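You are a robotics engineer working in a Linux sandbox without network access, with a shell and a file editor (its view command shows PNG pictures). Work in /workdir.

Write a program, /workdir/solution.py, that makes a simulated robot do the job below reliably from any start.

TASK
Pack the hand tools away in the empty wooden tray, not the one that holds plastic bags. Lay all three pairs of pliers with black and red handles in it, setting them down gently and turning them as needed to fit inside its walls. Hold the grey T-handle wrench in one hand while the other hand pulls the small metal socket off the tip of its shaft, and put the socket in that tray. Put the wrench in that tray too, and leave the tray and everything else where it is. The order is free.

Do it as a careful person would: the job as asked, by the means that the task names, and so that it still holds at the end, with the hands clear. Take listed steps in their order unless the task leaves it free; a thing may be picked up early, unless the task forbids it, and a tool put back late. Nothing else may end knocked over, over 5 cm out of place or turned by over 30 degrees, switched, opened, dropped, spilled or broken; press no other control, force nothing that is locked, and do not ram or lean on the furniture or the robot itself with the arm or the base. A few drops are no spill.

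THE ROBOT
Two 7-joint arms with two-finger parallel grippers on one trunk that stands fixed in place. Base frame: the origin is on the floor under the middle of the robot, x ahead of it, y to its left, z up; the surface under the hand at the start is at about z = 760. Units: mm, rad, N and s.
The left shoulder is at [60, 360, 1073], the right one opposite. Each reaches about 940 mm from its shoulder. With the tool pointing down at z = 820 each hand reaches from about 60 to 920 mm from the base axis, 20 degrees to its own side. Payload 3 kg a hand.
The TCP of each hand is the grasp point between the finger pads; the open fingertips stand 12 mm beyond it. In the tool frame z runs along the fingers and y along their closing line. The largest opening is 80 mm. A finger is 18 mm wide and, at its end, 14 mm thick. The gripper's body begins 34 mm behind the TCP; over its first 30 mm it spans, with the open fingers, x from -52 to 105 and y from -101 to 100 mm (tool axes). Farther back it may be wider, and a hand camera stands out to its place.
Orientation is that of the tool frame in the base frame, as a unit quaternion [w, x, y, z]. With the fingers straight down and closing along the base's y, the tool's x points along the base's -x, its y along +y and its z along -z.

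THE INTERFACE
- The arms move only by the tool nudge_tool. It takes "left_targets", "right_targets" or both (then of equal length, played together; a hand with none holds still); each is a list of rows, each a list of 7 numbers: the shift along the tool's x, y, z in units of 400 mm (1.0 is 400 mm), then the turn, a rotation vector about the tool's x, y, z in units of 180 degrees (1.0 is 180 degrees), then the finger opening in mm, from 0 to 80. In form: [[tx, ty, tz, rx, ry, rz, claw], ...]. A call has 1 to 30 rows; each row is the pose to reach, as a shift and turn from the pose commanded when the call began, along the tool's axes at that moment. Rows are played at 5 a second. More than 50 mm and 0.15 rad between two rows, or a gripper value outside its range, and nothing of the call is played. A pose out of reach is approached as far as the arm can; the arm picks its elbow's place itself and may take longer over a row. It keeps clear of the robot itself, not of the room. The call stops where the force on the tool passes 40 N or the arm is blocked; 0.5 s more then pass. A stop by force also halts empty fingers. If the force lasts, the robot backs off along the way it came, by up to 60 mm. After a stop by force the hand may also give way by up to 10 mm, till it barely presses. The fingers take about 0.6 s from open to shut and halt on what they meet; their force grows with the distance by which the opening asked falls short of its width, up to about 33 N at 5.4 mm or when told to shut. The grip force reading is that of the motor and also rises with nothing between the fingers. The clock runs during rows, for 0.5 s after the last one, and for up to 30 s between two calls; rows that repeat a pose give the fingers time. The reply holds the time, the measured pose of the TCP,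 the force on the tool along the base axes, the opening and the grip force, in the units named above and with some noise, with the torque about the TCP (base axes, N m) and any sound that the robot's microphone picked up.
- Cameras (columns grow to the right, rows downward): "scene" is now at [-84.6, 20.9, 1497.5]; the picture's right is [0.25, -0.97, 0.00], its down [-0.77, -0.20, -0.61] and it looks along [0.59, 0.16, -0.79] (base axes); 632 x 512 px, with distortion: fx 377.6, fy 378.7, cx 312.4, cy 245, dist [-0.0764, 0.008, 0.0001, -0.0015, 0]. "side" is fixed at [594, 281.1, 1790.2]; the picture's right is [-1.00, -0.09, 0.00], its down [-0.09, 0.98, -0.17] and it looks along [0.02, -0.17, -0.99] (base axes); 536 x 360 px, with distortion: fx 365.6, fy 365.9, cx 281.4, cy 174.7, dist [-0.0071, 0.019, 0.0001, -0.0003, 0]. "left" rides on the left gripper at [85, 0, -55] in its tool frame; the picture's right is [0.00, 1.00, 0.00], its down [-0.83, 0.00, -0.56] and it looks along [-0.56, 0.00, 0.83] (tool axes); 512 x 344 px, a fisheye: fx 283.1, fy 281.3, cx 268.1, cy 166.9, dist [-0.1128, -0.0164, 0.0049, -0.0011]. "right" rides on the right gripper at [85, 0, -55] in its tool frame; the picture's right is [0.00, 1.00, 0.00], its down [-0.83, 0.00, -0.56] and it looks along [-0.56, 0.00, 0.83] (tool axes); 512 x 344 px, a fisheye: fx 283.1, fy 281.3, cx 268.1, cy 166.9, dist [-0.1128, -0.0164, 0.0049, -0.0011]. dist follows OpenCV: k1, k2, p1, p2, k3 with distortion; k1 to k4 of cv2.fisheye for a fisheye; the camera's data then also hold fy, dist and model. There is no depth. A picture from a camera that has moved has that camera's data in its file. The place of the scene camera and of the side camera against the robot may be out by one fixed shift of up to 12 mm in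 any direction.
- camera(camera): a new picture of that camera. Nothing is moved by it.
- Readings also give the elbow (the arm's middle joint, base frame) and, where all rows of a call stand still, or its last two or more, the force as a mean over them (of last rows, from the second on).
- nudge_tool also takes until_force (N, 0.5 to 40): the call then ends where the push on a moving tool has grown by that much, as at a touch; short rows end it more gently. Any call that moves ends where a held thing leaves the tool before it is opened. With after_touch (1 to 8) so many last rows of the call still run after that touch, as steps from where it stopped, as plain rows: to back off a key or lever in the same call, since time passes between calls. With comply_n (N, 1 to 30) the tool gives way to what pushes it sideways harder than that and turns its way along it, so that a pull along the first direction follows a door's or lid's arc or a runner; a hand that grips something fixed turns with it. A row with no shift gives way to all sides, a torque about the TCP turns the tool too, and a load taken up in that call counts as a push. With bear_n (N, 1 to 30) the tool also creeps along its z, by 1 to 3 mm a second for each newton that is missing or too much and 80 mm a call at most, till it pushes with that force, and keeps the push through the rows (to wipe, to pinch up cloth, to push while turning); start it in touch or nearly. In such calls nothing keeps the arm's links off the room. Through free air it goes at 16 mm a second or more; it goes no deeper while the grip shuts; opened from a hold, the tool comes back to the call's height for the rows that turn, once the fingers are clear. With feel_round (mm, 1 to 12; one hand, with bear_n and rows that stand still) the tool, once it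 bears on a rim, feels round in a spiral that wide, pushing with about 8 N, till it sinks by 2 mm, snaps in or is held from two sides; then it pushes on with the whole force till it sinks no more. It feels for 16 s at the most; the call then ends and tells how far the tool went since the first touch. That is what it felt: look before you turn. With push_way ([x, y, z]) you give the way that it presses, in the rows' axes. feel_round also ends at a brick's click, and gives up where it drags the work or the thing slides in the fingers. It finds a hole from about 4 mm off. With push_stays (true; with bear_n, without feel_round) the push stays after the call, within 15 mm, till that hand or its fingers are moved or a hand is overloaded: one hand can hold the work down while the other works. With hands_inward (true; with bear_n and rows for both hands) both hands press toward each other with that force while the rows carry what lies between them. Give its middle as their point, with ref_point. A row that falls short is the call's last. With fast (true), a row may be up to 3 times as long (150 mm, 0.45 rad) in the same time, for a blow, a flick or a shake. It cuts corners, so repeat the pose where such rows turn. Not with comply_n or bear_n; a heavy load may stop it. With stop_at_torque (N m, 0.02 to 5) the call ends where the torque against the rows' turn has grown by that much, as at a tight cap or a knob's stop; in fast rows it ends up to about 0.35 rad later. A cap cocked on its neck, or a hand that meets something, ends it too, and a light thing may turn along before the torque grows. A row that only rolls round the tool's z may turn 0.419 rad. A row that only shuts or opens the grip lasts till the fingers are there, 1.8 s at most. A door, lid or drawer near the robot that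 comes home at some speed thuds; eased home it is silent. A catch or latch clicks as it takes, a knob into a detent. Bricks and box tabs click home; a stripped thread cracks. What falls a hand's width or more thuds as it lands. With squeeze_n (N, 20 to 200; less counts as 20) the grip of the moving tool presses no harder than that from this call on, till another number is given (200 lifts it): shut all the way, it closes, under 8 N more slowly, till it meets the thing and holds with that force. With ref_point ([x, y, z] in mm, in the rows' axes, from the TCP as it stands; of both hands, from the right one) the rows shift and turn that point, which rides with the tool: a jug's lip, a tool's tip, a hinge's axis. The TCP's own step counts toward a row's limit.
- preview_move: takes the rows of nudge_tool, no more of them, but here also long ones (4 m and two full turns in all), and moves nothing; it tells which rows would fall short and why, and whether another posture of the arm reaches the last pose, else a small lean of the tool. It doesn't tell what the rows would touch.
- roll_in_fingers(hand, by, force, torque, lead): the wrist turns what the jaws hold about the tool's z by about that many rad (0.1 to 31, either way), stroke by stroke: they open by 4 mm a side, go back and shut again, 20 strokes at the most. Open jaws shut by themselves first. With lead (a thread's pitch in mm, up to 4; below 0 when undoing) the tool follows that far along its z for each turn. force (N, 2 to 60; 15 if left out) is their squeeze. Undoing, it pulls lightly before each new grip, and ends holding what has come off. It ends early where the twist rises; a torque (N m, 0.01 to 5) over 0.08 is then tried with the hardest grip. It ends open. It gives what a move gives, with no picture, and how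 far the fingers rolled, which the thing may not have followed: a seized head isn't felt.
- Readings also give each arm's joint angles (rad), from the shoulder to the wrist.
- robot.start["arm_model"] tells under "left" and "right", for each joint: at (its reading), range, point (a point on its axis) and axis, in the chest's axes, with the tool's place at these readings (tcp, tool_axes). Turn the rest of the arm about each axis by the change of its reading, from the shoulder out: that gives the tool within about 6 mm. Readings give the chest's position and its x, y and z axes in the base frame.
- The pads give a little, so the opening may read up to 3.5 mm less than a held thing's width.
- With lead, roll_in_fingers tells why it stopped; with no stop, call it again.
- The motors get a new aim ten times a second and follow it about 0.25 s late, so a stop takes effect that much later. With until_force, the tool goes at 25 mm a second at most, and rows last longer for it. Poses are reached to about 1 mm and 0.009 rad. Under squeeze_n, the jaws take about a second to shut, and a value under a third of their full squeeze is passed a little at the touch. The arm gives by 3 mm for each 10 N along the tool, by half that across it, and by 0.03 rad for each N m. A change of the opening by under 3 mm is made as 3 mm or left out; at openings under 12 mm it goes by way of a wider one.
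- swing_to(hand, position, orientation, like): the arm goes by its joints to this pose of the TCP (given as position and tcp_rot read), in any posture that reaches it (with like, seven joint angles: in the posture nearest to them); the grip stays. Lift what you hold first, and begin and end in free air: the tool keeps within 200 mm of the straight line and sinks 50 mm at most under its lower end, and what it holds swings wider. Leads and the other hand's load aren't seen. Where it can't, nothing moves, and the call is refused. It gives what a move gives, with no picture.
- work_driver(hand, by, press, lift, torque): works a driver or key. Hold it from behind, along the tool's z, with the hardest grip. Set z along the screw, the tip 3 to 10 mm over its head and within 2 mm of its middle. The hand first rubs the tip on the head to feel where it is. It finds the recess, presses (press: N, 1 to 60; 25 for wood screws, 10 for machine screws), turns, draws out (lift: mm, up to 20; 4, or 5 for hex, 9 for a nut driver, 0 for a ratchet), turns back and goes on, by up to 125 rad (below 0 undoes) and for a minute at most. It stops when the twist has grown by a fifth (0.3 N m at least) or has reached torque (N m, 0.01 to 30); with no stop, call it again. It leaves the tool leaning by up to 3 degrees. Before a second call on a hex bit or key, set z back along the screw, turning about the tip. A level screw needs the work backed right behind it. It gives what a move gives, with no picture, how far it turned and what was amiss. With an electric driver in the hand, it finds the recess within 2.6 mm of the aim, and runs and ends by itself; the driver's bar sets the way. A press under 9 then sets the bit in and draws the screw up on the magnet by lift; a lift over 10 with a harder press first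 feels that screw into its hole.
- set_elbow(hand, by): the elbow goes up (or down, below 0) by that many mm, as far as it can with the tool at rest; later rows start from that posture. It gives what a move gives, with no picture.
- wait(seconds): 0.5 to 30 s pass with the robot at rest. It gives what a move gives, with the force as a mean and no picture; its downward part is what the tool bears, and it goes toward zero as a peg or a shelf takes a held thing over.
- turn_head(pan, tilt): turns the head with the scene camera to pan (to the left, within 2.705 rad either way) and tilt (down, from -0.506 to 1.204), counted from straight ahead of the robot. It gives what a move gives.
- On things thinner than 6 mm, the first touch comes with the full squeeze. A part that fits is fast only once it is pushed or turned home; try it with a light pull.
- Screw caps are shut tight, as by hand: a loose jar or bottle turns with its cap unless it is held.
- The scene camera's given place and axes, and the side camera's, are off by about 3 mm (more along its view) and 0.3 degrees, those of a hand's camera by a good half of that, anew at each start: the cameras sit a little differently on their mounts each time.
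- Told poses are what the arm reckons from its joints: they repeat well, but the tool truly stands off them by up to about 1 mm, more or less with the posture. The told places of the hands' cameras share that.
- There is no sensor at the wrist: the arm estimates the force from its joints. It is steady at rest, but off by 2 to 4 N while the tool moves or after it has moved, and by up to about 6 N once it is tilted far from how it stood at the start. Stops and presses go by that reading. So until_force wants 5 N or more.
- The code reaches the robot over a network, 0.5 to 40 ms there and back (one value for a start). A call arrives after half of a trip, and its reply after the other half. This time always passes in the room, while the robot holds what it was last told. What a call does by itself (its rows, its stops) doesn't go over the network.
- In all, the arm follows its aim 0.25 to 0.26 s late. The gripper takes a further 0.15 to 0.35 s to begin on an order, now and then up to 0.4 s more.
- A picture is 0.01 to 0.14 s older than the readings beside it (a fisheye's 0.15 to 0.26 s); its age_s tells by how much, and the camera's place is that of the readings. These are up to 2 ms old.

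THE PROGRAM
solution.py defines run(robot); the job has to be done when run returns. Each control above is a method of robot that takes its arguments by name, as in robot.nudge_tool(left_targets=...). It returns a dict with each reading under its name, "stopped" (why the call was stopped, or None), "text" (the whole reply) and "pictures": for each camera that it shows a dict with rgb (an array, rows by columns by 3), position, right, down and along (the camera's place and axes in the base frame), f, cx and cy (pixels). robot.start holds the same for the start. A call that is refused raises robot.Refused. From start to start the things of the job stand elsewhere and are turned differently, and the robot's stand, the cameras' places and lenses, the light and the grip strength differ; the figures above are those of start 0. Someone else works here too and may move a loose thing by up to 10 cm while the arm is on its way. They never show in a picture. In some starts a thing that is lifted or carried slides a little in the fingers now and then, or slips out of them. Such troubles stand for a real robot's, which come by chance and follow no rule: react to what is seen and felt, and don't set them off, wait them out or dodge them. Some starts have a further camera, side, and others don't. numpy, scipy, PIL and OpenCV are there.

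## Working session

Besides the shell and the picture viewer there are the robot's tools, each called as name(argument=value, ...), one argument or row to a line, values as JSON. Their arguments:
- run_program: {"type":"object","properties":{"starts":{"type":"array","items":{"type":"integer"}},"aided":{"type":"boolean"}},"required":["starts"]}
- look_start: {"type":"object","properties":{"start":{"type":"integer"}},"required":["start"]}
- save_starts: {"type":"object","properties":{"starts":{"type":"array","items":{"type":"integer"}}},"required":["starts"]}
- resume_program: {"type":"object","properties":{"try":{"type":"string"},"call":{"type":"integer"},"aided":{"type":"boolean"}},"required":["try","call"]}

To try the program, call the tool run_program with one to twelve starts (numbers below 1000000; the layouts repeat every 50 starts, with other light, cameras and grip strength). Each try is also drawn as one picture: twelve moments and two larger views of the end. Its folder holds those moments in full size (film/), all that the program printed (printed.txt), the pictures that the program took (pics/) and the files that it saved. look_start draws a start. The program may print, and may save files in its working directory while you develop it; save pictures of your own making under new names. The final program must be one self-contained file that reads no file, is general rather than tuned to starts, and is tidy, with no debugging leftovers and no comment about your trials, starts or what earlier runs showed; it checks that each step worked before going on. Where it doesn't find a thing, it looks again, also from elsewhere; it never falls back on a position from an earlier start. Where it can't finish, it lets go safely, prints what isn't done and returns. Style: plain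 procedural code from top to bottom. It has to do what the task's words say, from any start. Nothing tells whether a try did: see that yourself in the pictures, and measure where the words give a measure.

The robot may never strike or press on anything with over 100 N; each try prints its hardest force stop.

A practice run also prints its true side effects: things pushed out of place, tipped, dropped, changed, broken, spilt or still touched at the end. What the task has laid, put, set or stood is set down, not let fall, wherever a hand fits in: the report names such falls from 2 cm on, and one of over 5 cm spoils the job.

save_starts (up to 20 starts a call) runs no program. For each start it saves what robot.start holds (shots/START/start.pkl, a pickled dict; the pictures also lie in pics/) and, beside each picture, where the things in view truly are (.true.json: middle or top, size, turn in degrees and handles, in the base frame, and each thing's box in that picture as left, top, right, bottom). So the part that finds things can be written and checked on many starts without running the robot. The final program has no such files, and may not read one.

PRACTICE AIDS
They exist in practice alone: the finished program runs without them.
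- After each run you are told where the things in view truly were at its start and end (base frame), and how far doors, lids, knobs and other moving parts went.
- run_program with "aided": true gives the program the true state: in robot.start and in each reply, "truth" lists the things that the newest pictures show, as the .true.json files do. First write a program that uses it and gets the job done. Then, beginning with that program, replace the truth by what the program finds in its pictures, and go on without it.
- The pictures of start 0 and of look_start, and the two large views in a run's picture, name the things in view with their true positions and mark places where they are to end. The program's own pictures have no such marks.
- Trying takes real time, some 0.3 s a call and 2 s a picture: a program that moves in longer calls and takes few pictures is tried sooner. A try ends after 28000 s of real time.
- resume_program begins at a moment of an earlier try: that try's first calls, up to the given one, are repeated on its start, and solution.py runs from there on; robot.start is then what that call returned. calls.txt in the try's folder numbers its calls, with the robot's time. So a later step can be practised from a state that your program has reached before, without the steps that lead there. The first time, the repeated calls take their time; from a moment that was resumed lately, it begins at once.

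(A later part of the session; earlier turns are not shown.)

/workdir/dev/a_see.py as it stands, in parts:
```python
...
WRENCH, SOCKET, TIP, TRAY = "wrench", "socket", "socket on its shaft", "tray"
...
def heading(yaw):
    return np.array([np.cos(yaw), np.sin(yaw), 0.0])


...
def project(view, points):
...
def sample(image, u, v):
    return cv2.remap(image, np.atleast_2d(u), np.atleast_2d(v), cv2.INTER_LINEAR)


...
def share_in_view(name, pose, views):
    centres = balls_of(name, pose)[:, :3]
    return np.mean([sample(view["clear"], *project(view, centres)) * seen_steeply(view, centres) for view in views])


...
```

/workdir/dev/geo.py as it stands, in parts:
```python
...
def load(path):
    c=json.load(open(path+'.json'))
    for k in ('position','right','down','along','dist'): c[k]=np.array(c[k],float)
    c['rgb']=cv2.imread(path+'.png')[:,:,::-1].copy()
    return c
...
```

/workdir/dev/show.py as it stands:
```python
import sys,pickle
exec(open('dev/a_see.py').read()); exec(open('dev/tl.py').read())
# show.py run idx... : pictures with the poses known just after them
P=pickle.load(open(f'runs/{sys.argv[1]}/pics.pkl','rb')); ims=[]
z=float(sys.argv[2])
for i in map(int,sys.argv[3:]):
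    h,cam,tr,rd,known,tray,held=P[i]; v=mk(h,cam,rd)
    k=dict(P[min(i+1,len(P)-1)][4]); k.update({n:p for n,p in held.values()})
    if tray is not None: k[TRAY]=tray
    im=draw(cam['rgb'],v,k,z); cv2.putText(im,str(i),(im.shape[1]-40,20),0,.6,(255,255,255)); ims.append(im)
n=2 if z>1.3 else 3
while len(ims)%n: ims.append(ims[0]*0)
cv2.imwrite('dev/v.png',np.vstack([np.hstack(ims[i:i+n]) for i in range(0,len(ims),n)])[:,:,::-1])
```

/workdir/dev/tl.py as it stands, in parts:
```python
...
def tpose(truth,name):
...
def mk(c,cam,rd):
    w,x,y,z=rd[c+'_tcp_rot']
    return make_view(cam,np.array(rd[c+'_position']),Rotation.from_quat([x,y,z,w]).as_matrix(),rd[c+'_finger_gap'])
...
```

```bash
cd /workdir; cat > dev/lg.sh <<'EOF'
# lg.sh run from to : compact log
awk -v a=$2 -v b=$3 '{ if ($1+0>0) t=$1+0; if (t>=a && t<=b) print }' runs/$1/log.txt | grep -v -e '-> None' | sed -e 's/  */ /g' -e 's/stopped in row//' -e 's/the force on the tool changed by as much.*/touch/' -e 's/ pliers//g' | cut -c1-170
EOF
sh dev/lg.sh 010_start2 0 1000 | grep -v -e '^ [a-z]' | grep -n -e '> pack' -e '> pull' -e 'SHORT' | head -20; sh dev/lg.sh 010_start2 225 400 | grep -v -e '^ long' -e '^ flat' -e '^ small'| head -70
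```

```text
5: 22.7 > pack long-nose
32: 104.6 > pack flat-nose
59: 186.5 > pack small
86: 257.5 > pull_socket 
112: 337.6 > pack socket
114: 342.2 > pack wrench
131: 388.2 > pack long-nose
133: 392.0 > pack flat-nose
185: 567.7 > pack small
242: 676.7 > pack socket
251: 706.0 > pack wrench
 229.6 find [32, 33] missing [] 
 wrench 0.67 [711 -10 773.2|11 -2 0 0] err [3.2 -1.2 -0.2] y1 p-2 r0 o0
 229.6 > grasp left small [698 -89 767.4|329 0 0 0] (2 0 0 7.50)
 232.6 fit small [34] 0.86 [698 -89 767.4|329 0 0 0] -> [699 -89 767.4|329 0 0 0] err [3.4 -0.8 0.4] y0 p0 r0 o0
 237.7 feel_down left [701 -90 774.9|329 0 -0] -> -0.10
 239.0 nudge left [702 -90 774.8|-31 -0 -0] F [1.5, -0.1, -0.6] gap 15.7 27.2 
 239.0 grasp -> True
 241.2 fit small [35] 0.98 [699 -90 850.5|-31 0 0 0] -> [698 -87 855.5|-29 -3 0 0] err [1.2 -0.2 5.5] y0 p-3 r0 o0
 241.2 > lay_in_tray 
 241.2 plan_tray small -> [810 268 0.0|333 0 -0] cpu 1.3
 245.6 fit small [36] 0.84 [806 271 856.4|-25 -3 0 0] -> [807 270 854.5|-26 -2 0 0] err [3.5 -1.0 3.5] y0 p-2 r0 o0
 245.6 tray_still_there (view) -> True
 251.2 feel_down left [810 268 775.9|333 0 -0] -> 2.00
 252.8 nudge left [811 267 777.9|-26 0 -0] F [0.7, 0.7, -0.1] gap 28.6 0.0 
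 257.5 find [37, 38] missing [] 
 257.5 > pull_socket 
 266.7 find [39, 40] missing [] 
 wrench 0.64 [709 -10 773.3|10 -2 -1 0] err [1.2 -1.7 -0.2] y-0 p-2 r-1 o0
 266.7 > grasp right wrench [709 -10 773.3|10 -2 -1 0] (-1 0 3.14 1.50)
 274.1 fit wrench [41] 0.80 [709 -10 773.3|10 -2 -1 0] -> [710 -8 773.3|10 -2 -1 0] err [1.6 0.3 -0.2] y0 p-2 r-1 o0
 279.2 feel_down right [709 -9 774.7|190 0 0] -> 0.57
 280.6 nudge right [709 -8 775.3|-170 0 0] F [0.2, 0.3, 2.4] gap 21.1 26.8 
 280.6 grasp -> True
 282.7 plan_table right [680 -10 0.0|-255 0 0] gap 29
 287.2 > draw_socket 
 291.6 fit socket [43, 44] 0.97 [640 144 828.2|-75 -1 -1 0] -> [639 147 832.0|-76 -2 -1 0] err [0.7 1.9 5.0] y-1 p-2 r-1 o0
 291.6 > grasp left socket on its shaft [639 147 831.7|-76 -2 -1 0] (-4 0 0 4)
 293.3 fit socket [45] 1.00 [639 147 831.7|-76 -2 -1 0] -> [639 144 831.7|-76 -2 -1 0] err [1.3 -0.8 4.7] y-1 p-2 r-1 o0
 298.6 feel_down left [638 148 835.5|-76 0 -0] -> -0.35
 299.9 nudge left [638 149 835.1|-76 0 -0] F [1.0, -1.3, 0.4] gap 15.7 26.8 
 299.9 grasp -> True
 303.5 pull [627 189 835.5|-76 0 -0] [0.2, 0.9, 0.0] [1.0, 0.9, 0.1] 15.7 21.1
 305.2 > lay_on_table right
 305.2 plan_table right [680 -10 0.0|105 0 0] gap 29
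 313.1 feel_down right [680 -10 772.2|105 0 0] -> 2.50
 315.2 nudge right [680 -10 774.8|105 0 0] F [-0.6, -0.2, 0.0] gap 34.0 0.0 
 322.3 > lay_in_tray 
 322.3 plan_tray socket -> [838 288 0.0|78 0 -0] cpu 0.8
 328.9 tray_still_there (view) -> True
 334.4 nudge left [838 288 781.1|78 0 -0] F [1.2, -0.3, 0.1] gap 15.7 27.5  6 (left hand): touch
 334.4 feel_down left [838 288 773.3|78 0 -0] -> 7.80
 335.5 nudge left [838 288 781.1|78 0 -0] F [1.2, -0.4, 0.1] gap 28.6 0.1 
 337.6 > pack socket
 342.2 find [47, 48] missing [] 
 socket 0.49 [858 251 772.3|42 0 0 0] err [18.9 -39.7 0.3] y-36 p0 r0 o0
 342.2 > pack wrench
 347.5 find [49, 50] missing [] 
 wrench 0.69 [683 -11 772.3|-74 -3 0 0] err [1.5 -1.6 0.9] y1 p-3 r0 o0 
 347.5 > grasp left wrench [683 -11 772.3|-74 -3 0 0] (-1 0 0 1.50)
 351.3 fit wrench [51] 0.66 [683 -11 772.3|-74 -3 0 0] -> [680 -13 772.3|-75 -3 0 0] err [-1.1 -3.5 0.9] y0 p-3 r0 o0
 356.4 feel_down left [680 -12 773.8|-75 0 -0] -> 0.35
 357.8 nudge left [680 -12 774.1|-75 -0 0] F [0.9, -0.1, 0.7] gap 21.3 27.3 
 357.8 grasp -> True
 359.9 > lay_in_tray 
 359.9 plan_tray wrench -> [750 236 0.0|198 0 -0] cpu 0.4
 363.7 tray_still_there (view) -> True
 369.2 feel_down left [750 236 776.2|198 0 -0] -> 2.00
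 370.9 nudge left [750 236 778.1|-162 -0 0] F [1.4, -0.9, 0.5] gap 34.3 0.1 
 380.2 find [54, 55] missing [] 
 wrench 0.59 [753 238 776.5|-158 -8 -7 0] err [1.3 2.3 1.0] y3 p-8 r-7 o0 
 socket 0.43 [877 266 773.9|21 6 0 0] err [40.3 -28.3 1.9] y-52 p6 r0 o0
 380.2 > not_in_tray 
 384.4 tray [56, 57] ('[927 178 810.0|93 0 0 0]', '0.36', '[85.3 -72.5 0.0] y90 p0 r0 o0')
 388.2 find [58, 59] missing [] 
 wrench 0.59 [753 239 774.1|201 0 -1 0] err [1.0 3.2 -1.4] y2 p0 r-1 o0 
 socket 0.73 [872 7 787.0|171 -14 0 0] err [34.9 -286.9 15.0] y98 p-14 r0 o0
 388.2 not_in_tray -> (long-nose flat-nose small socket wrench)
 388.2 > pack long-nose
 392.0 find [60, 61] missing [] 
 wrench 0.58 [751 241 787.6|202 -3 0 0] err [-0.2 5.8 12.2] y3 p-3 r0 o0
```

```bash
cd /workdir; python dev/show.py 010_start2 1.25 47 48 54 56 57 46; sh dev/lg.sh 010_start3 0 330 | grep -v -e '^ long' -e '^ small' -e '^ wrench' | tail -n +22 | head -75
```

```text
 64.0 find [11, 12] missing [] 
 flat-n 0.59 [675 -73 767.4|0 0 0 2] err [1.1 -2.1 0.4] y0 p0 r0 o2
 64.0 > pack flat-nose
 68.7 find [13, 14] missing [] 
 flat-n 0.90 [674 -73 767.4|-0 0 0 0] err [0.3 -2.4 0.4] y-0 p0 r0 o0 
 68.7 > grasp left flat-nose [674 -73 767.4|-0 0 0 0] (2 0 0 7.50)
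 73.1 fit flat-n [15] 0.94 [674 -73 767.4|-0 0 0 0] -> [676 -72 767.4|-0 0 0 1] err [1.7 -1.1 0.4] y-0 p0 r0 o1
 78.6 feel_down left [678 -72 774.9|-0 0 -0] -> 0.30
 80.1 nudge left [678 -72 775.2|0 -0 0] F [-1.2, -1.4, 0.0] gap 15.6 41.9 
 80.1 grasp -> True
 82.3 fit flat-n [16] 0.82 [675 -71 849.6|-0 -0 0 1] -> [675 -73 854.7|-2 -3 0 0] err [1.5 -1.9 4.7] y-1 p-3 r0 o0
 82.3 > lay_in_tray 
 82.3 plan_tray flat-nose -> [642 204 0.0|201 0 -0] cpu 1.8
 90.3 fit flat-n [17] 0.93 [644 207 855.4|-161 -3 0 0] -> [645 205 851.7|-160 -4 0 0] err [-1.0 -2.1 1.7] y0 p-4 r0 o0
 90.3 tray_still_there (view) -> True
 96.1 nudge left [642 204 778.9|-159 -0 -0] F [-0.7, -2.2, 0.8] gap 15.6 42.3  7 (left hand): touch
 96.1 feel_down left [642 204 775.9|201 0 -0] -> 3.00
 97.4 nudge left [642 204 778.8|-159 -0 -0] F [-0.7, -2.3, 0.7] gap 28.5 0.0 
 106.1 find [18, 19] missing [] 
 flat-n 0.83 [647 205 771.4|-160 0 0 1] err [1.2 -1.1 0.4] y0 p0 r0 o0 
 106.1 > pack small
 111.2 find [20, 21] missing [] 
 111.2 > grasp left small [630 -117 767.4|11 0 0 0] (2 0 0 7.50)
 115.2 fit small [22] 0.97 [630 -117 767.4|11 0 0 0] -> [631 -116 767.4|11 0 0 0] err [1.7 -1.2 0.4] y-0 p0 r0 o0
 120.7 feel_down left [633 -116 774.9|11 0 -0] -> -0.60
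 122.0 nudge left [633 -116 774.4|11 -0 -0] F [-1.0, 0.3, 0.1] gap 15.6 42.6 
 122.0 grasp -> True
 124.1 fit small [23] 0.91 [630 -117 851.0|11 0 0 0] -> [631 -117 850.9|10 -0 0 0] err [3.0 0.3 -0.1] y1 p-0 r0 o0
 124.1 > lay_in_tray 
 124.1 plan_tray small -> [574 200 0.0|216 0 -0] cpu 1.3
 131.3 fit small [24] 0.98 [575 200 851.0|-145 -1 0 0] -> [576 200 849.9|-144 -3 0 0] err [-2.3 -1.8 -0.1] y1 p-3 r0 o0
 131.3 tray_still_there (view) -> True
 137.1 nudge left [574 200 778.8|-144 0 0] F [-1.6, -2.6, 1.4] gap 15.6 41.6  7 (left hand): touch
 137.1 feel_down left [574 200 775.9|216 0 -0] -> 2.90
 138.4 nudge left [574 200 778.8|-144 0 0] F [-1.5, -2.5, 1.1] gap 28.5 0.1 
 146.5 find [25, 26] missing [] 
 flat-n 0.66 [647 205 771.4|200 0 0 0] err [1.0 -1.4 0.4] y0 p0 r0 o-0 
 146.5 > pull_socket 
 156.0 find [27, 28] missing [] 
 156.0 > grasp right wrench [609 -10 773.1|10 -2 -1 0] (-1 0 3.14 1.50)
 163.2 fit wrench [29] 0.81 [609 -10 773.1|10 -2 -1 0] -> [608 -9 773.1|11 -2 -1 0] err [-0.3 0.2 -0.3] y1 p-2 r-1 o0
 168.7 feel_down right [607 -9 774.6|191 0 0] -> -0.11
 170.0 nudge right [607 -8 774.5|-169 -0 0] F [0.0, 1.1, 1.4] gap 20.7 41.8 
 170.0 grasp -> True
 172.1 plan_table right [630 -110 0.0|135 0 0] gap 6
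 175.9 > draw_socket 
 180.6 SHORT left [488 -12 929.3|-45 0 -0] [506 6 929.5|-45 -0 -0] [0.194, 0.281, 0.487, 2.133, -0.185, 0.77, 0.012]
 180.6 fit socket [31, 32] 0.89 [517 2 829.3|-45 -2 -2 0] -> [518 4 831.7|-46 -0 -2 0] err [-0.3 1.0 2.7] y-1 p-0 r-2 o0
 180.6 > grasp left socket on its shaft [518 4 831.4|-46 -0 -2 0] (-4 0 0 4)
 182.2 SHORT left [515 7 895.4|-46 0 -0] [508 6 919.9|-46 -0 -0] [0.197, 0.305, 0.48, 2.128, -0.199, 0.752, 0.01]
 182.2 grasp -> False
 183.7 SHORT left [497 -14 913.8|-45 0 -0] [508 6 919.9|-46 -0 -0] [0.197, 0.305, 0.48, 2.128, -0.199, 0.752, 0.01]
 184.7 fit socket [33, 34] 0.89 [517 2 828.8|-45 -2 -2 0] -> [518 4 832.2|-46 0 -2 0] err [0.2 0.7 3.2] y-1 p0 r-2 o0
 184.7 > grasp left socket on its shaft [518 3 830.0|-48 3 -2 0] (-4 0 0 4)
 186.3 fit socket [35] 0.91 [518 3 830.0|-48 3 -2 0] -> [519 3 830.0|-48 3 -2 0] err [0.7 0.0 1.0] y-3 p3 r-2 o0
 194.1 feel_down left [516 6 834.3|-48 0 -0] -> 0.02
 195.4 nudge left [515 6 834.4|-47 0 -0] F [0.4, -1.0, -1.0] gap 15.6 41.9 
 195.4 grasp -> True
 199.1 pull [487 36 832.9|-47 0 -0] [-0.7, -2.3, -0.3] [1.1, 1.0, -0.2] 15.6 20.7
 200.9 > lay_on_table right
 200.9 plan_table right [620 -90 0.0|135 0 0] gap 26
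 208.8 nudge right [620 -90 774.8|135 0 0] F [-0.4, 0.8, 2.7] gap 20.7 42.3  7 (right hand): touch
 208.8 feel_down right [620 -90 772.2|135 0 0] -> 2.60
 210.1 nudge right [620 -90 774.8|135 0 0] F [0.0, 0.6, 2.4] gap 33.9 0.0 
 218.1 > lay_in_tray 
 218.1 plan_tray socket -> [574 144 0.0|306 0 -0] cpu 1.0
 220.8 tray_still_there (view) -> True
 226.6 nudge left [574 144 778.1|-54 -0 0] F [-1.5, -0.9, -0.7] gap 15.6 41.9  7 (left hand): touch
 226.6 feel_down left [574 144 773.3|306 0 -0] -> 4.80
 228.0 nudge left [574 144 778.1|-54 -0 0] F [-1.4, -0.9, -0.9] gap 28.5 0.0 
 230.1 > pack socket
 233.2 find [37, 38] missing [] 
 flat-n 0.68 [649 205 771.4|200 0 0 1] err [2.6 -0.8 0.4] y0 p0 r0 o0 
 socket 0.57 [571 139 772.3|-57 0 0 0] err [-4.6 -2.0 0.3] y-3 p0 r0 o0
 233.2 > pack wrench
```

View /workdir/dev/v.png

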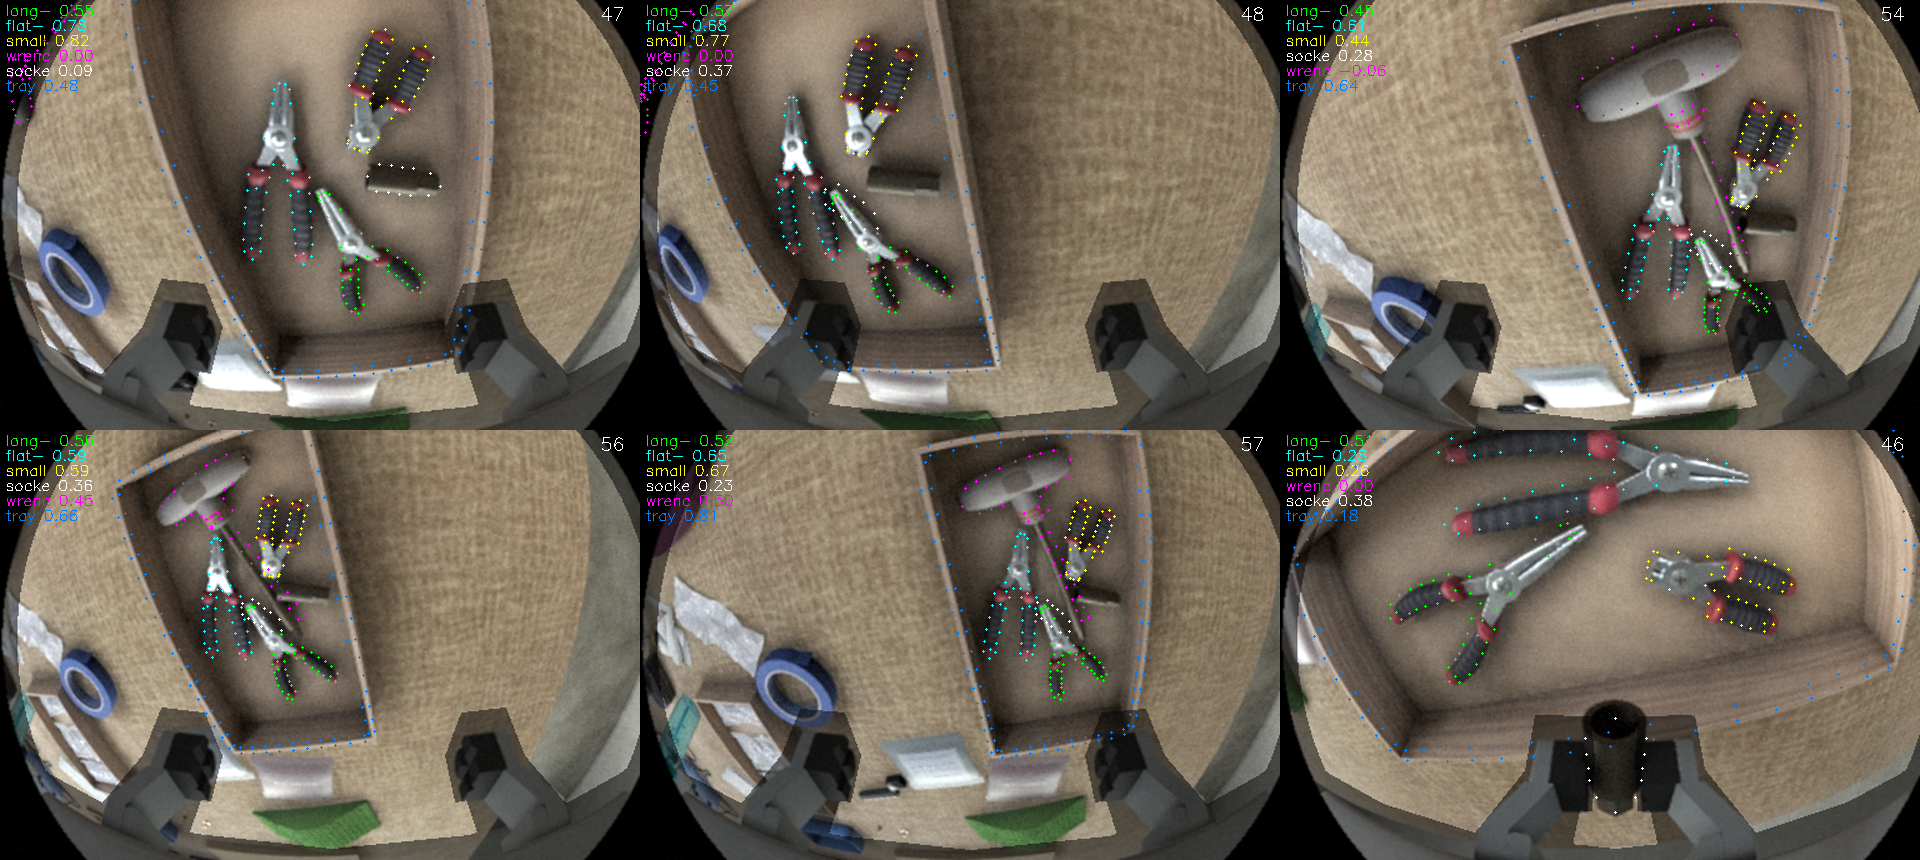

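```bash
cd /workdir; cat > dev/sock.py <<'EOF'
import sys,pickle,glob
exec(open('dev/a_see.py').read()); exec(open('dev/tl.py').read())
rows=[]
for f in sorted(glob.glob('runs/009*/pics.pkl')+glob.glob('runs/010*/pics.pkl')):
    P=pickle.load(open(f,'rb')); cats={'table':[],'air':[],'tray':[]}
    for i,(h,cam,tr,rd,known,tray,held) in enumerate(P):
        p=tpose(tr,SOCKET)
        if p is None or any(n==SOCKET for n,_ in held.values()): continue
        v=mk(h,cam,rd)
        if share_in_view(SOCKET,p,[v])<1: continue
        cats['air' if p[2]>800 else 'tray' if p[2]>770.5 else 'table'].append((v,cam,p,i))
    row=[]
    for c,n in (('table',2),('air',2),('tray',6)):
        L=cats[c]; L=[L[k] for k in np.unique(np.linspace(0,len(L)-1,n).astype(int))] if L else []
        for v,cam,p,i in L:
            A,B=np.meshgrid(np.arange(-45,45,.5),np.arange(-25,25,.5))
            pts=p[:3]+A[...,None]*heading(p[3])+B[...,None]*heading(p[3]+np.pi/2)
            u,w=project(v,pts); im=sample(cam['rgb'],u,w); im=np.clip(im*(130/np.median(im)),0,255).astype('u1')
            cv2.putText(im,str(i),(2,12),0,.4,(255,255,255)); row.append(im)
        row+=[np.zeros((100,180,3),'u1')]*(n-len(L))
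    rows.append(np.hstack(row))
cv2.imwrite('dev/v.png',np.vstack(rows)[:,:,::-1])
EOF
python dev/sock.py; for s in 3 15 36; do echo == $s; sh dev/lg.sh 010_start$s 0 2000 | grep -e ' tray ' -e 'not_in_tray ->' -e SHORT -e 'grasp -> False' -e 'there (view) -> F' -e 'left the tool' | head -12; done
```

```text
== 3
 14.0 tray [0, 1, 2, 3] ('[633 183 810.0|6 0 0 0]', '0.63', '[0.5 -2.9 0.0] y-0 p0 r0 o0')
 19.9 tray [4, 5] ('[633 184 810.0|6 0 0 0]', '0.79', '[0.8 -1.7 0.0] y-0 p0 r0 o0')
 180.6 SHORT left [488 -12 929.3|-45 0 -0] [506 6 929.5|-45 -0 -0] [0.194, 0.281, 0.487, 2.133, -0.185, 0.77, 0.012]
 182.2 SHORT left [515 7 895.4|-46 0 -0] [508 6 919.9|-46 -0 -0] [0.197, 0.305, 0.48, 2.128, -0.199, 0.752, 0.01]
 182.2 grasp -> False
 183.7 SHORT left [497 -14 913.8|-45 0 -0] [508 6 919.9|-46 -0 -0] [0.197, 0.305, 0.48, 2.128, -0.199, 0.752, 0.01]
 276.2 tray [46, 47] ('[716 115 810.0|96 0 0 0]', '0.37', '[83.9 -71.2 0.0] y90 p0 r0 o0')
 280.7 not_in_tray -> (flat-nose small wrench)
 298.0 grasp -> False
 320.3 grasp -> False
 342.6 grasp -> False
 365.1 grasp -> False
== 15
 13.1 tray [0, 1, 2, 3] ('[682 369 810.0|172 0 0 0]', '0.64', '[0.2 1.4 0.0] y180 p0 r0 o0')
 19.1 tray [4, 5] ('[682 370 810.0|172 0 0 0]', '0.87', '[-0.5 2.2 0.0] y180 p0 r0 o0')
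 243.9 tray [44, 45] ('[746 283 810.0|81 0 0 0]', '0.31', '[64.3 -85.4 0.0] y89 p0 r0 o0')
 248.0 not_in_tray -> (long-nose flat-nose socket wrench)
 259.7 grasp -> False
 271.1 grasp -> False
 282.2 grasp -> False
 293.5 grasp -> False
 304.7 grasp -> False
 315.9 grasp -> False
 327.3 grasp -> False
 339.6 grasp -> False
== 36
 14.0 tray [0, 1, 2, 3] ('[728 218 810.0|74 0 0 0]', '0.63', '[1.7 -0.8 0.0] y0 p0 r0 o0')
 19.7 tray [4, 5] ('[728 219 810.0|74 0 0 0]', '0.56', '[2.0 -0.4 0.0] y0 p0 r0 o0')
 148.9 grasp -> False
 358.6 grasp -> False
 409.6 tray [62, 63] ('[727 219 810.0|74 0 0 0]', '0.64', '[0.9 -0.5 0.0] y0 p0 r0 o0')
 413.3 not_in_tray -> (socket)
 422.0 tray [68, 69] ('[574 265 810.0|74 0 0 0]', '0.62', '[-151.8 45.8 0.0] y-0 p0 r0 o0')
 426.4 not_in_tray -> (long-nose flat-nose small wrench)
```

View /workdir/dev/v.png

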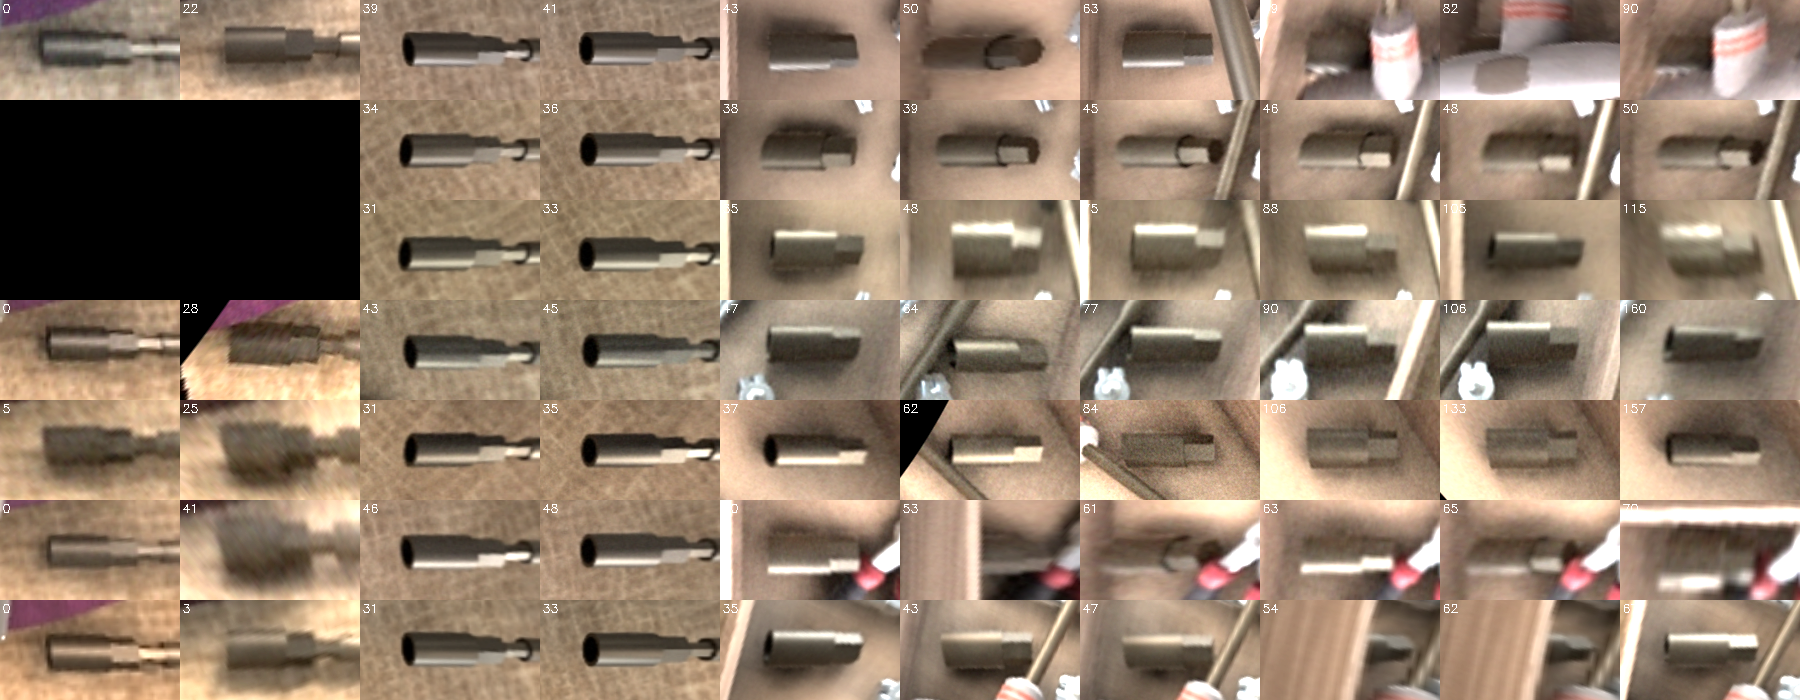

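```bash
cd /workdir; cat > dev/sock2.py <<'EOF'
import sys,pickle,glob
exec(open('dev/a_see.py').read()); exec(open('dev/tl.py').read())
for f in sorted(glob.glob('runs/009*/pics.pkl')+glob.glob('runs/010*/pics.pkl')):
    P=pickle.load(open(f,'rb')); cats={'table':[],'air':[],'tray':[]}
    for i,(h,cam,tr,rd,known,tray,held) in enumerate(P[:50]):
        p=tpose(tr,SOCKET)
        if p is None or any(n==SOCKET for n,_ in held.values()): continue
        v=mk(h,cam,rd)
        if share_in_view(SOCKET,p,[v])<1: continue
        log=np.log(cv2.GaussianBlur(cam['rgb'].astype('f4'),(0,0),1.2)+8)
        F=np.dstack([log.mean(2),log[...,0]-log[...,1],log[...,1]-log[...,2]])
        def at(ys):
            A,B=np.meshgrid(np.arange(-16,8,2.),ys); pts=p[:3]+A[...,None]*heading(p[3])+B[...,None]*heading(p[3]+np.pi/2)
            return sample(F,*project(v,pts)).reshape(-1,3)
        I=at([-5,-2.5,0,2.5,5]); O=at([-15,-13,13,15])
        cats['air' if p[2]>800 else 'tray' if p[2]>770.5 else 'table'].append(np.r_[np.median(I,0)-np.median(O,0),O.std(0)])
    print(f[5:16],*['%s %s sd %s|'%(c,np.median(L,0)[:3].round(2),np.median(L,0)[3:].round(3)) for c,L in cats.items() if L])
EOF
python dev/sock2.py; sh dev/lg.sh 010_start36 130 152 | tail -12;  sh dev/lg.sh 010_start36 335 362 | tail -22; sh dev/lg.sh 010_start1 60 140 | grep -v -e '^ long' -e '^ small' -e '^ wrench' 
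```

```text
009_start0/ table [-0.33 -0.02 -0.02] sd [0.105 0.01  0.014]| air [-0.44 -0.06 -0.05] sd [0.082 0.01  0.008]| tray [-0.65 -0.02  0.02] sd [0.126 0.005 0.007]|
010_start1/ air [-0.37 -0.08 -0.07] sd [0.065 0.009 0.01 ]| tray [-0.38 -0.04  0.01] sd [0.19  0.007 0.01 ]|
010_start15 air [-0.8  -0.07 -0.08] sd [0.055 0.009 0.008]| tray [-0.19 -0.05  0.  ] sd [0.217 0.008 0.011]|
010_start2/ table [-0.35 -0.04 -0.01] sd [0.125 0.018 0.022]| air [-0.58 -0.09 -0.09] sd [0.083 0.011 0.014]| tray [-0.75  0.01  0.04] sd [0.282 0.014 0.011]|
010_start3/ table [-0.28 -0.02 -0.01] sd [0.195 0.019 0.029]| air [-0.55 -0.09 -0.09] sd [0.065 0.011 0.011]| tray [-0.1  -0.04 -0.01] sd [0.19  0.017 0.015]|
010_start36 table [-0.28 -0.03 -0.03] sd [0.181 0.01  0.019]| air [-0.6  -0.07 -0.08] sd [0.054 0.01  0.009]|
010_start38 table [-0.22 -0.05 -0.04] sd [0.103 0.009 0.013]| air [-0.41 -0.06 -0.05] sd [0.089 0.01  0.01 ]| tray [-0.18 -0.04  0.  ] sd [0.325 0.017 0.017]|
 137.2 find [21, 22] missing [] 
 flat-n 0.92 [667 -1 767.4|-0 0 0 1] err [0.4 -2.1 0.4] y-0 p0 r0 o1 
 long-n 0.73 [728 151 771.4|74 0 0 2] err [3.1 1.8 0.4] y0 p0 r0 o2 
 wrench 0.66 [711 -61 773.0|13 -4 1 0] err [3.0 -2.4 -0.4] y3 p-4 r1 o0
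 137.2 > grasp left flat-nose [667 -1 767.4|-0 0 0 1] (2 0 0 7.50)
 141.0 fit flat-n [23] 0.95 [667 -1 767.4|-0 0 0 1] -> [668 -1 767.4|0 0 0 1] err [0.5 -1.5 0.4] y0 p0 r0 o1
 146.2 feel_down left [670 -1 774.9|0 0 -0] -> 1.50
 147.5 nudge left [670 -0 776.1|0 0 0] F [0.4, 0.5, 4.2] gap 0.0 31.5 
 148.9 nudge left [670 -0 776.3|0 0 0] F [0.2, 0.2, 5.1] gap 30.0 0.1 
 148.9 grasp -> False
 336.3 tray_still_there (view) -> True
 341.6 nudge left [742 345 782.7|-106 0 0] F [0.0, 0.4, 1.7] gap 15.0 41.1  5 (left hand): touch
 341.6 feel_down left [742 344 773.3|254 0 -0] -> 9.40
 343.0 nudge left [742 345 782.7|-106 0 0] F [0.0, 0.6, 1.6] gap 28.1 0.1 
 345.1 > pack socket
 350.4 find [50, 51] missing [] 
 flat-n 0.88 [721 291 771.4|193 0 0 1] err [2.2 -2.1 0.4] y-1 p0 r0 o1 
 small 0.68 [699 198 771.4|44 0 0 0] err [0.3 -3.7 0.4] y0 p0 r0 o0 
 long-n 0.66 [726 145 771.4|74 0 0 2] err [1.1 -4.4 0.4] y0 p0 r0 o2 
 socket 0.41 [789 563 770.7|205 -9 0 0] err [48.5 224.2 -1.3] y-49 p-9 r0 o0
 350.4 > grasp left socket [789 563 770.7|205 -9 0 0] (-4 0 0 6.50)
 358.6 fit socket [52] 0.35 [789 563 770.7|205 -9 0 0] -> [785 579 770.7|211 -9 0 0] err [45.4 239.6 -1.3] y-43 p-9 r0 o0
 358.6 grasp -> False
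 63.8 find [13, 14] missing [] 
 flat-n 0.88 [674 -122 767.4|0 0 0 1] err [-0.0 -0.7 0.4] y0 p0 r0 o1 
 63.8 > grasp left flat-nose [674 -122 767.4|0 0 0 1] (2 0 0 7.50)
 67.8 fit flat-n [15] 0.99 [674 -122 767.4|0 0 0 1] -> [674 -122 767.4|-0 0 0 1] err [0.3 -0.7 0.4] y-0 p0 r0 o1
 73.0 feel_down left [676 -122 774.9|-0 0 -0] -> -0.00
 74.1 nudge left [677 -122 774.8|-0 -0 -0] F [-0.7, -0.9, 1.4] gap 15.6 43.4 
 74.1 grasp -> True
 75.7 nudge left [677 -121 842.2|-0 0 -0] F [-1.0, -0.4, 0.5] gap 0.0 33.8  6 (left hand): the held thing left the tool; the commanded pose is now the 
 80.0 find [16, 17] missing [] 
 flat-n 0.87 [683 -126 767.4|359 0 0 1] err [-0.2 -1.5 0.4] y-0 p0 r0 o1 
 80.0 > grasp left flat-nose [683 -126 767.4|359 0 0 1] (2 0 0 7.50)
 83.9 fit flat-n [18] 0.96 [683 -126 767.4|359 0 0 1] -> [684 -124 767.4|358 0 0 0] err [1.5 -0.4 0.4] y-1 p0 r0 o0
 89.2 feel_down left [686 -124 774.9|358 0 -0] -> 0.40
 90.6 nudge left [686 -124 775.4|-1 -0 -0] F [-0.4, -0.1, 1.1] gap 15.6 44.2 
 90.6 grasp -> True
 92.7 fit flat-n [19] 0.79 [685 -126 849.7|-2 0 -0 0] -> [686 -126 853.4|-2 -4 -0 1] err [2.1 -0.8 4.4] y-1 p-4 r-0 o1
 92.7 > lay_in_tray 
 92.7 plan_tray flat-nose -> [742 380 0.0|377 0 0] cpu 1.9
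 98.5 fit flat-n [20] 0.97 [741 380 854.3|17 -5 0 1] -> [741 380 851.5|17 -4 0 0] err [2.3 -0.0 1.5] y0 p-4 r0 o0
 98.5 tray_still_there (view) -> True
 104.4 nudge left [742 380 779.7|17 -0 -0] F [0.0, 0.2, 1.1] gap 15.6 43.7  8 (left hand): touch
 104.4 feel_down left [742 380 775.9|377 0 0] -> 3.80
 105.7 nudge left [742 380 779.7|17 -0 -0] F [0.2, 0.2, 1.0] gap 28.5 0.0 
 110.5 find [21, 22] missing [] 
 flat-n 0.92 [740 378 771.4|17 0 0 0] err [1.0 -0.9 0.4] y0 p0 r0 o0 
 110.5 > pack small
 116.2 find [23, 24] missing [] 
 116.2 > grasp left small [629 -166 767.4|11 0 0 0] (2 0 0 7.50)
 120.4 fit small [25] 0.98 [629 -166 767.4|11 0 0 0] -> [630 -165 767.4|11 0 0 0] err [0.9 -0.3 0.4] y-0 p0 r0 o0
 125.5 feel_down left [632 -165 774.9|11 0 -0] -> 0.50
 126.9 nudge left [631 -165 775.2|11 -0 0] F [-0.9, 0.3, 1.5] gap 15.6 43.8 
 126.9 grasp -> True
 129.0 fit small [26] 0.92 [630 -165 850.3|11 0 0 0] -> [631 -165 849.6|11 -0 0 0] err [2.4 0.5 -0.4] y-0 p-0 r0 o0
 129.0 > lay_in_tray 
 129.0 plan_tray small -> [742 204 0.0|317 0 -0] cpu 1.4
 133.5 fit small [27] 0.96 [743 205 847.6|-43 -1 -0 0] -> [742 205 849.1|-44 -3 -0 0] err [1.2 -2.4 1.1] y-1 p-3 r-0 o0
 133.5 tray_still_there (view) -> True
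 139.2 feel_down left [742 204 775.9|317 0 -0] -> 3.10
```

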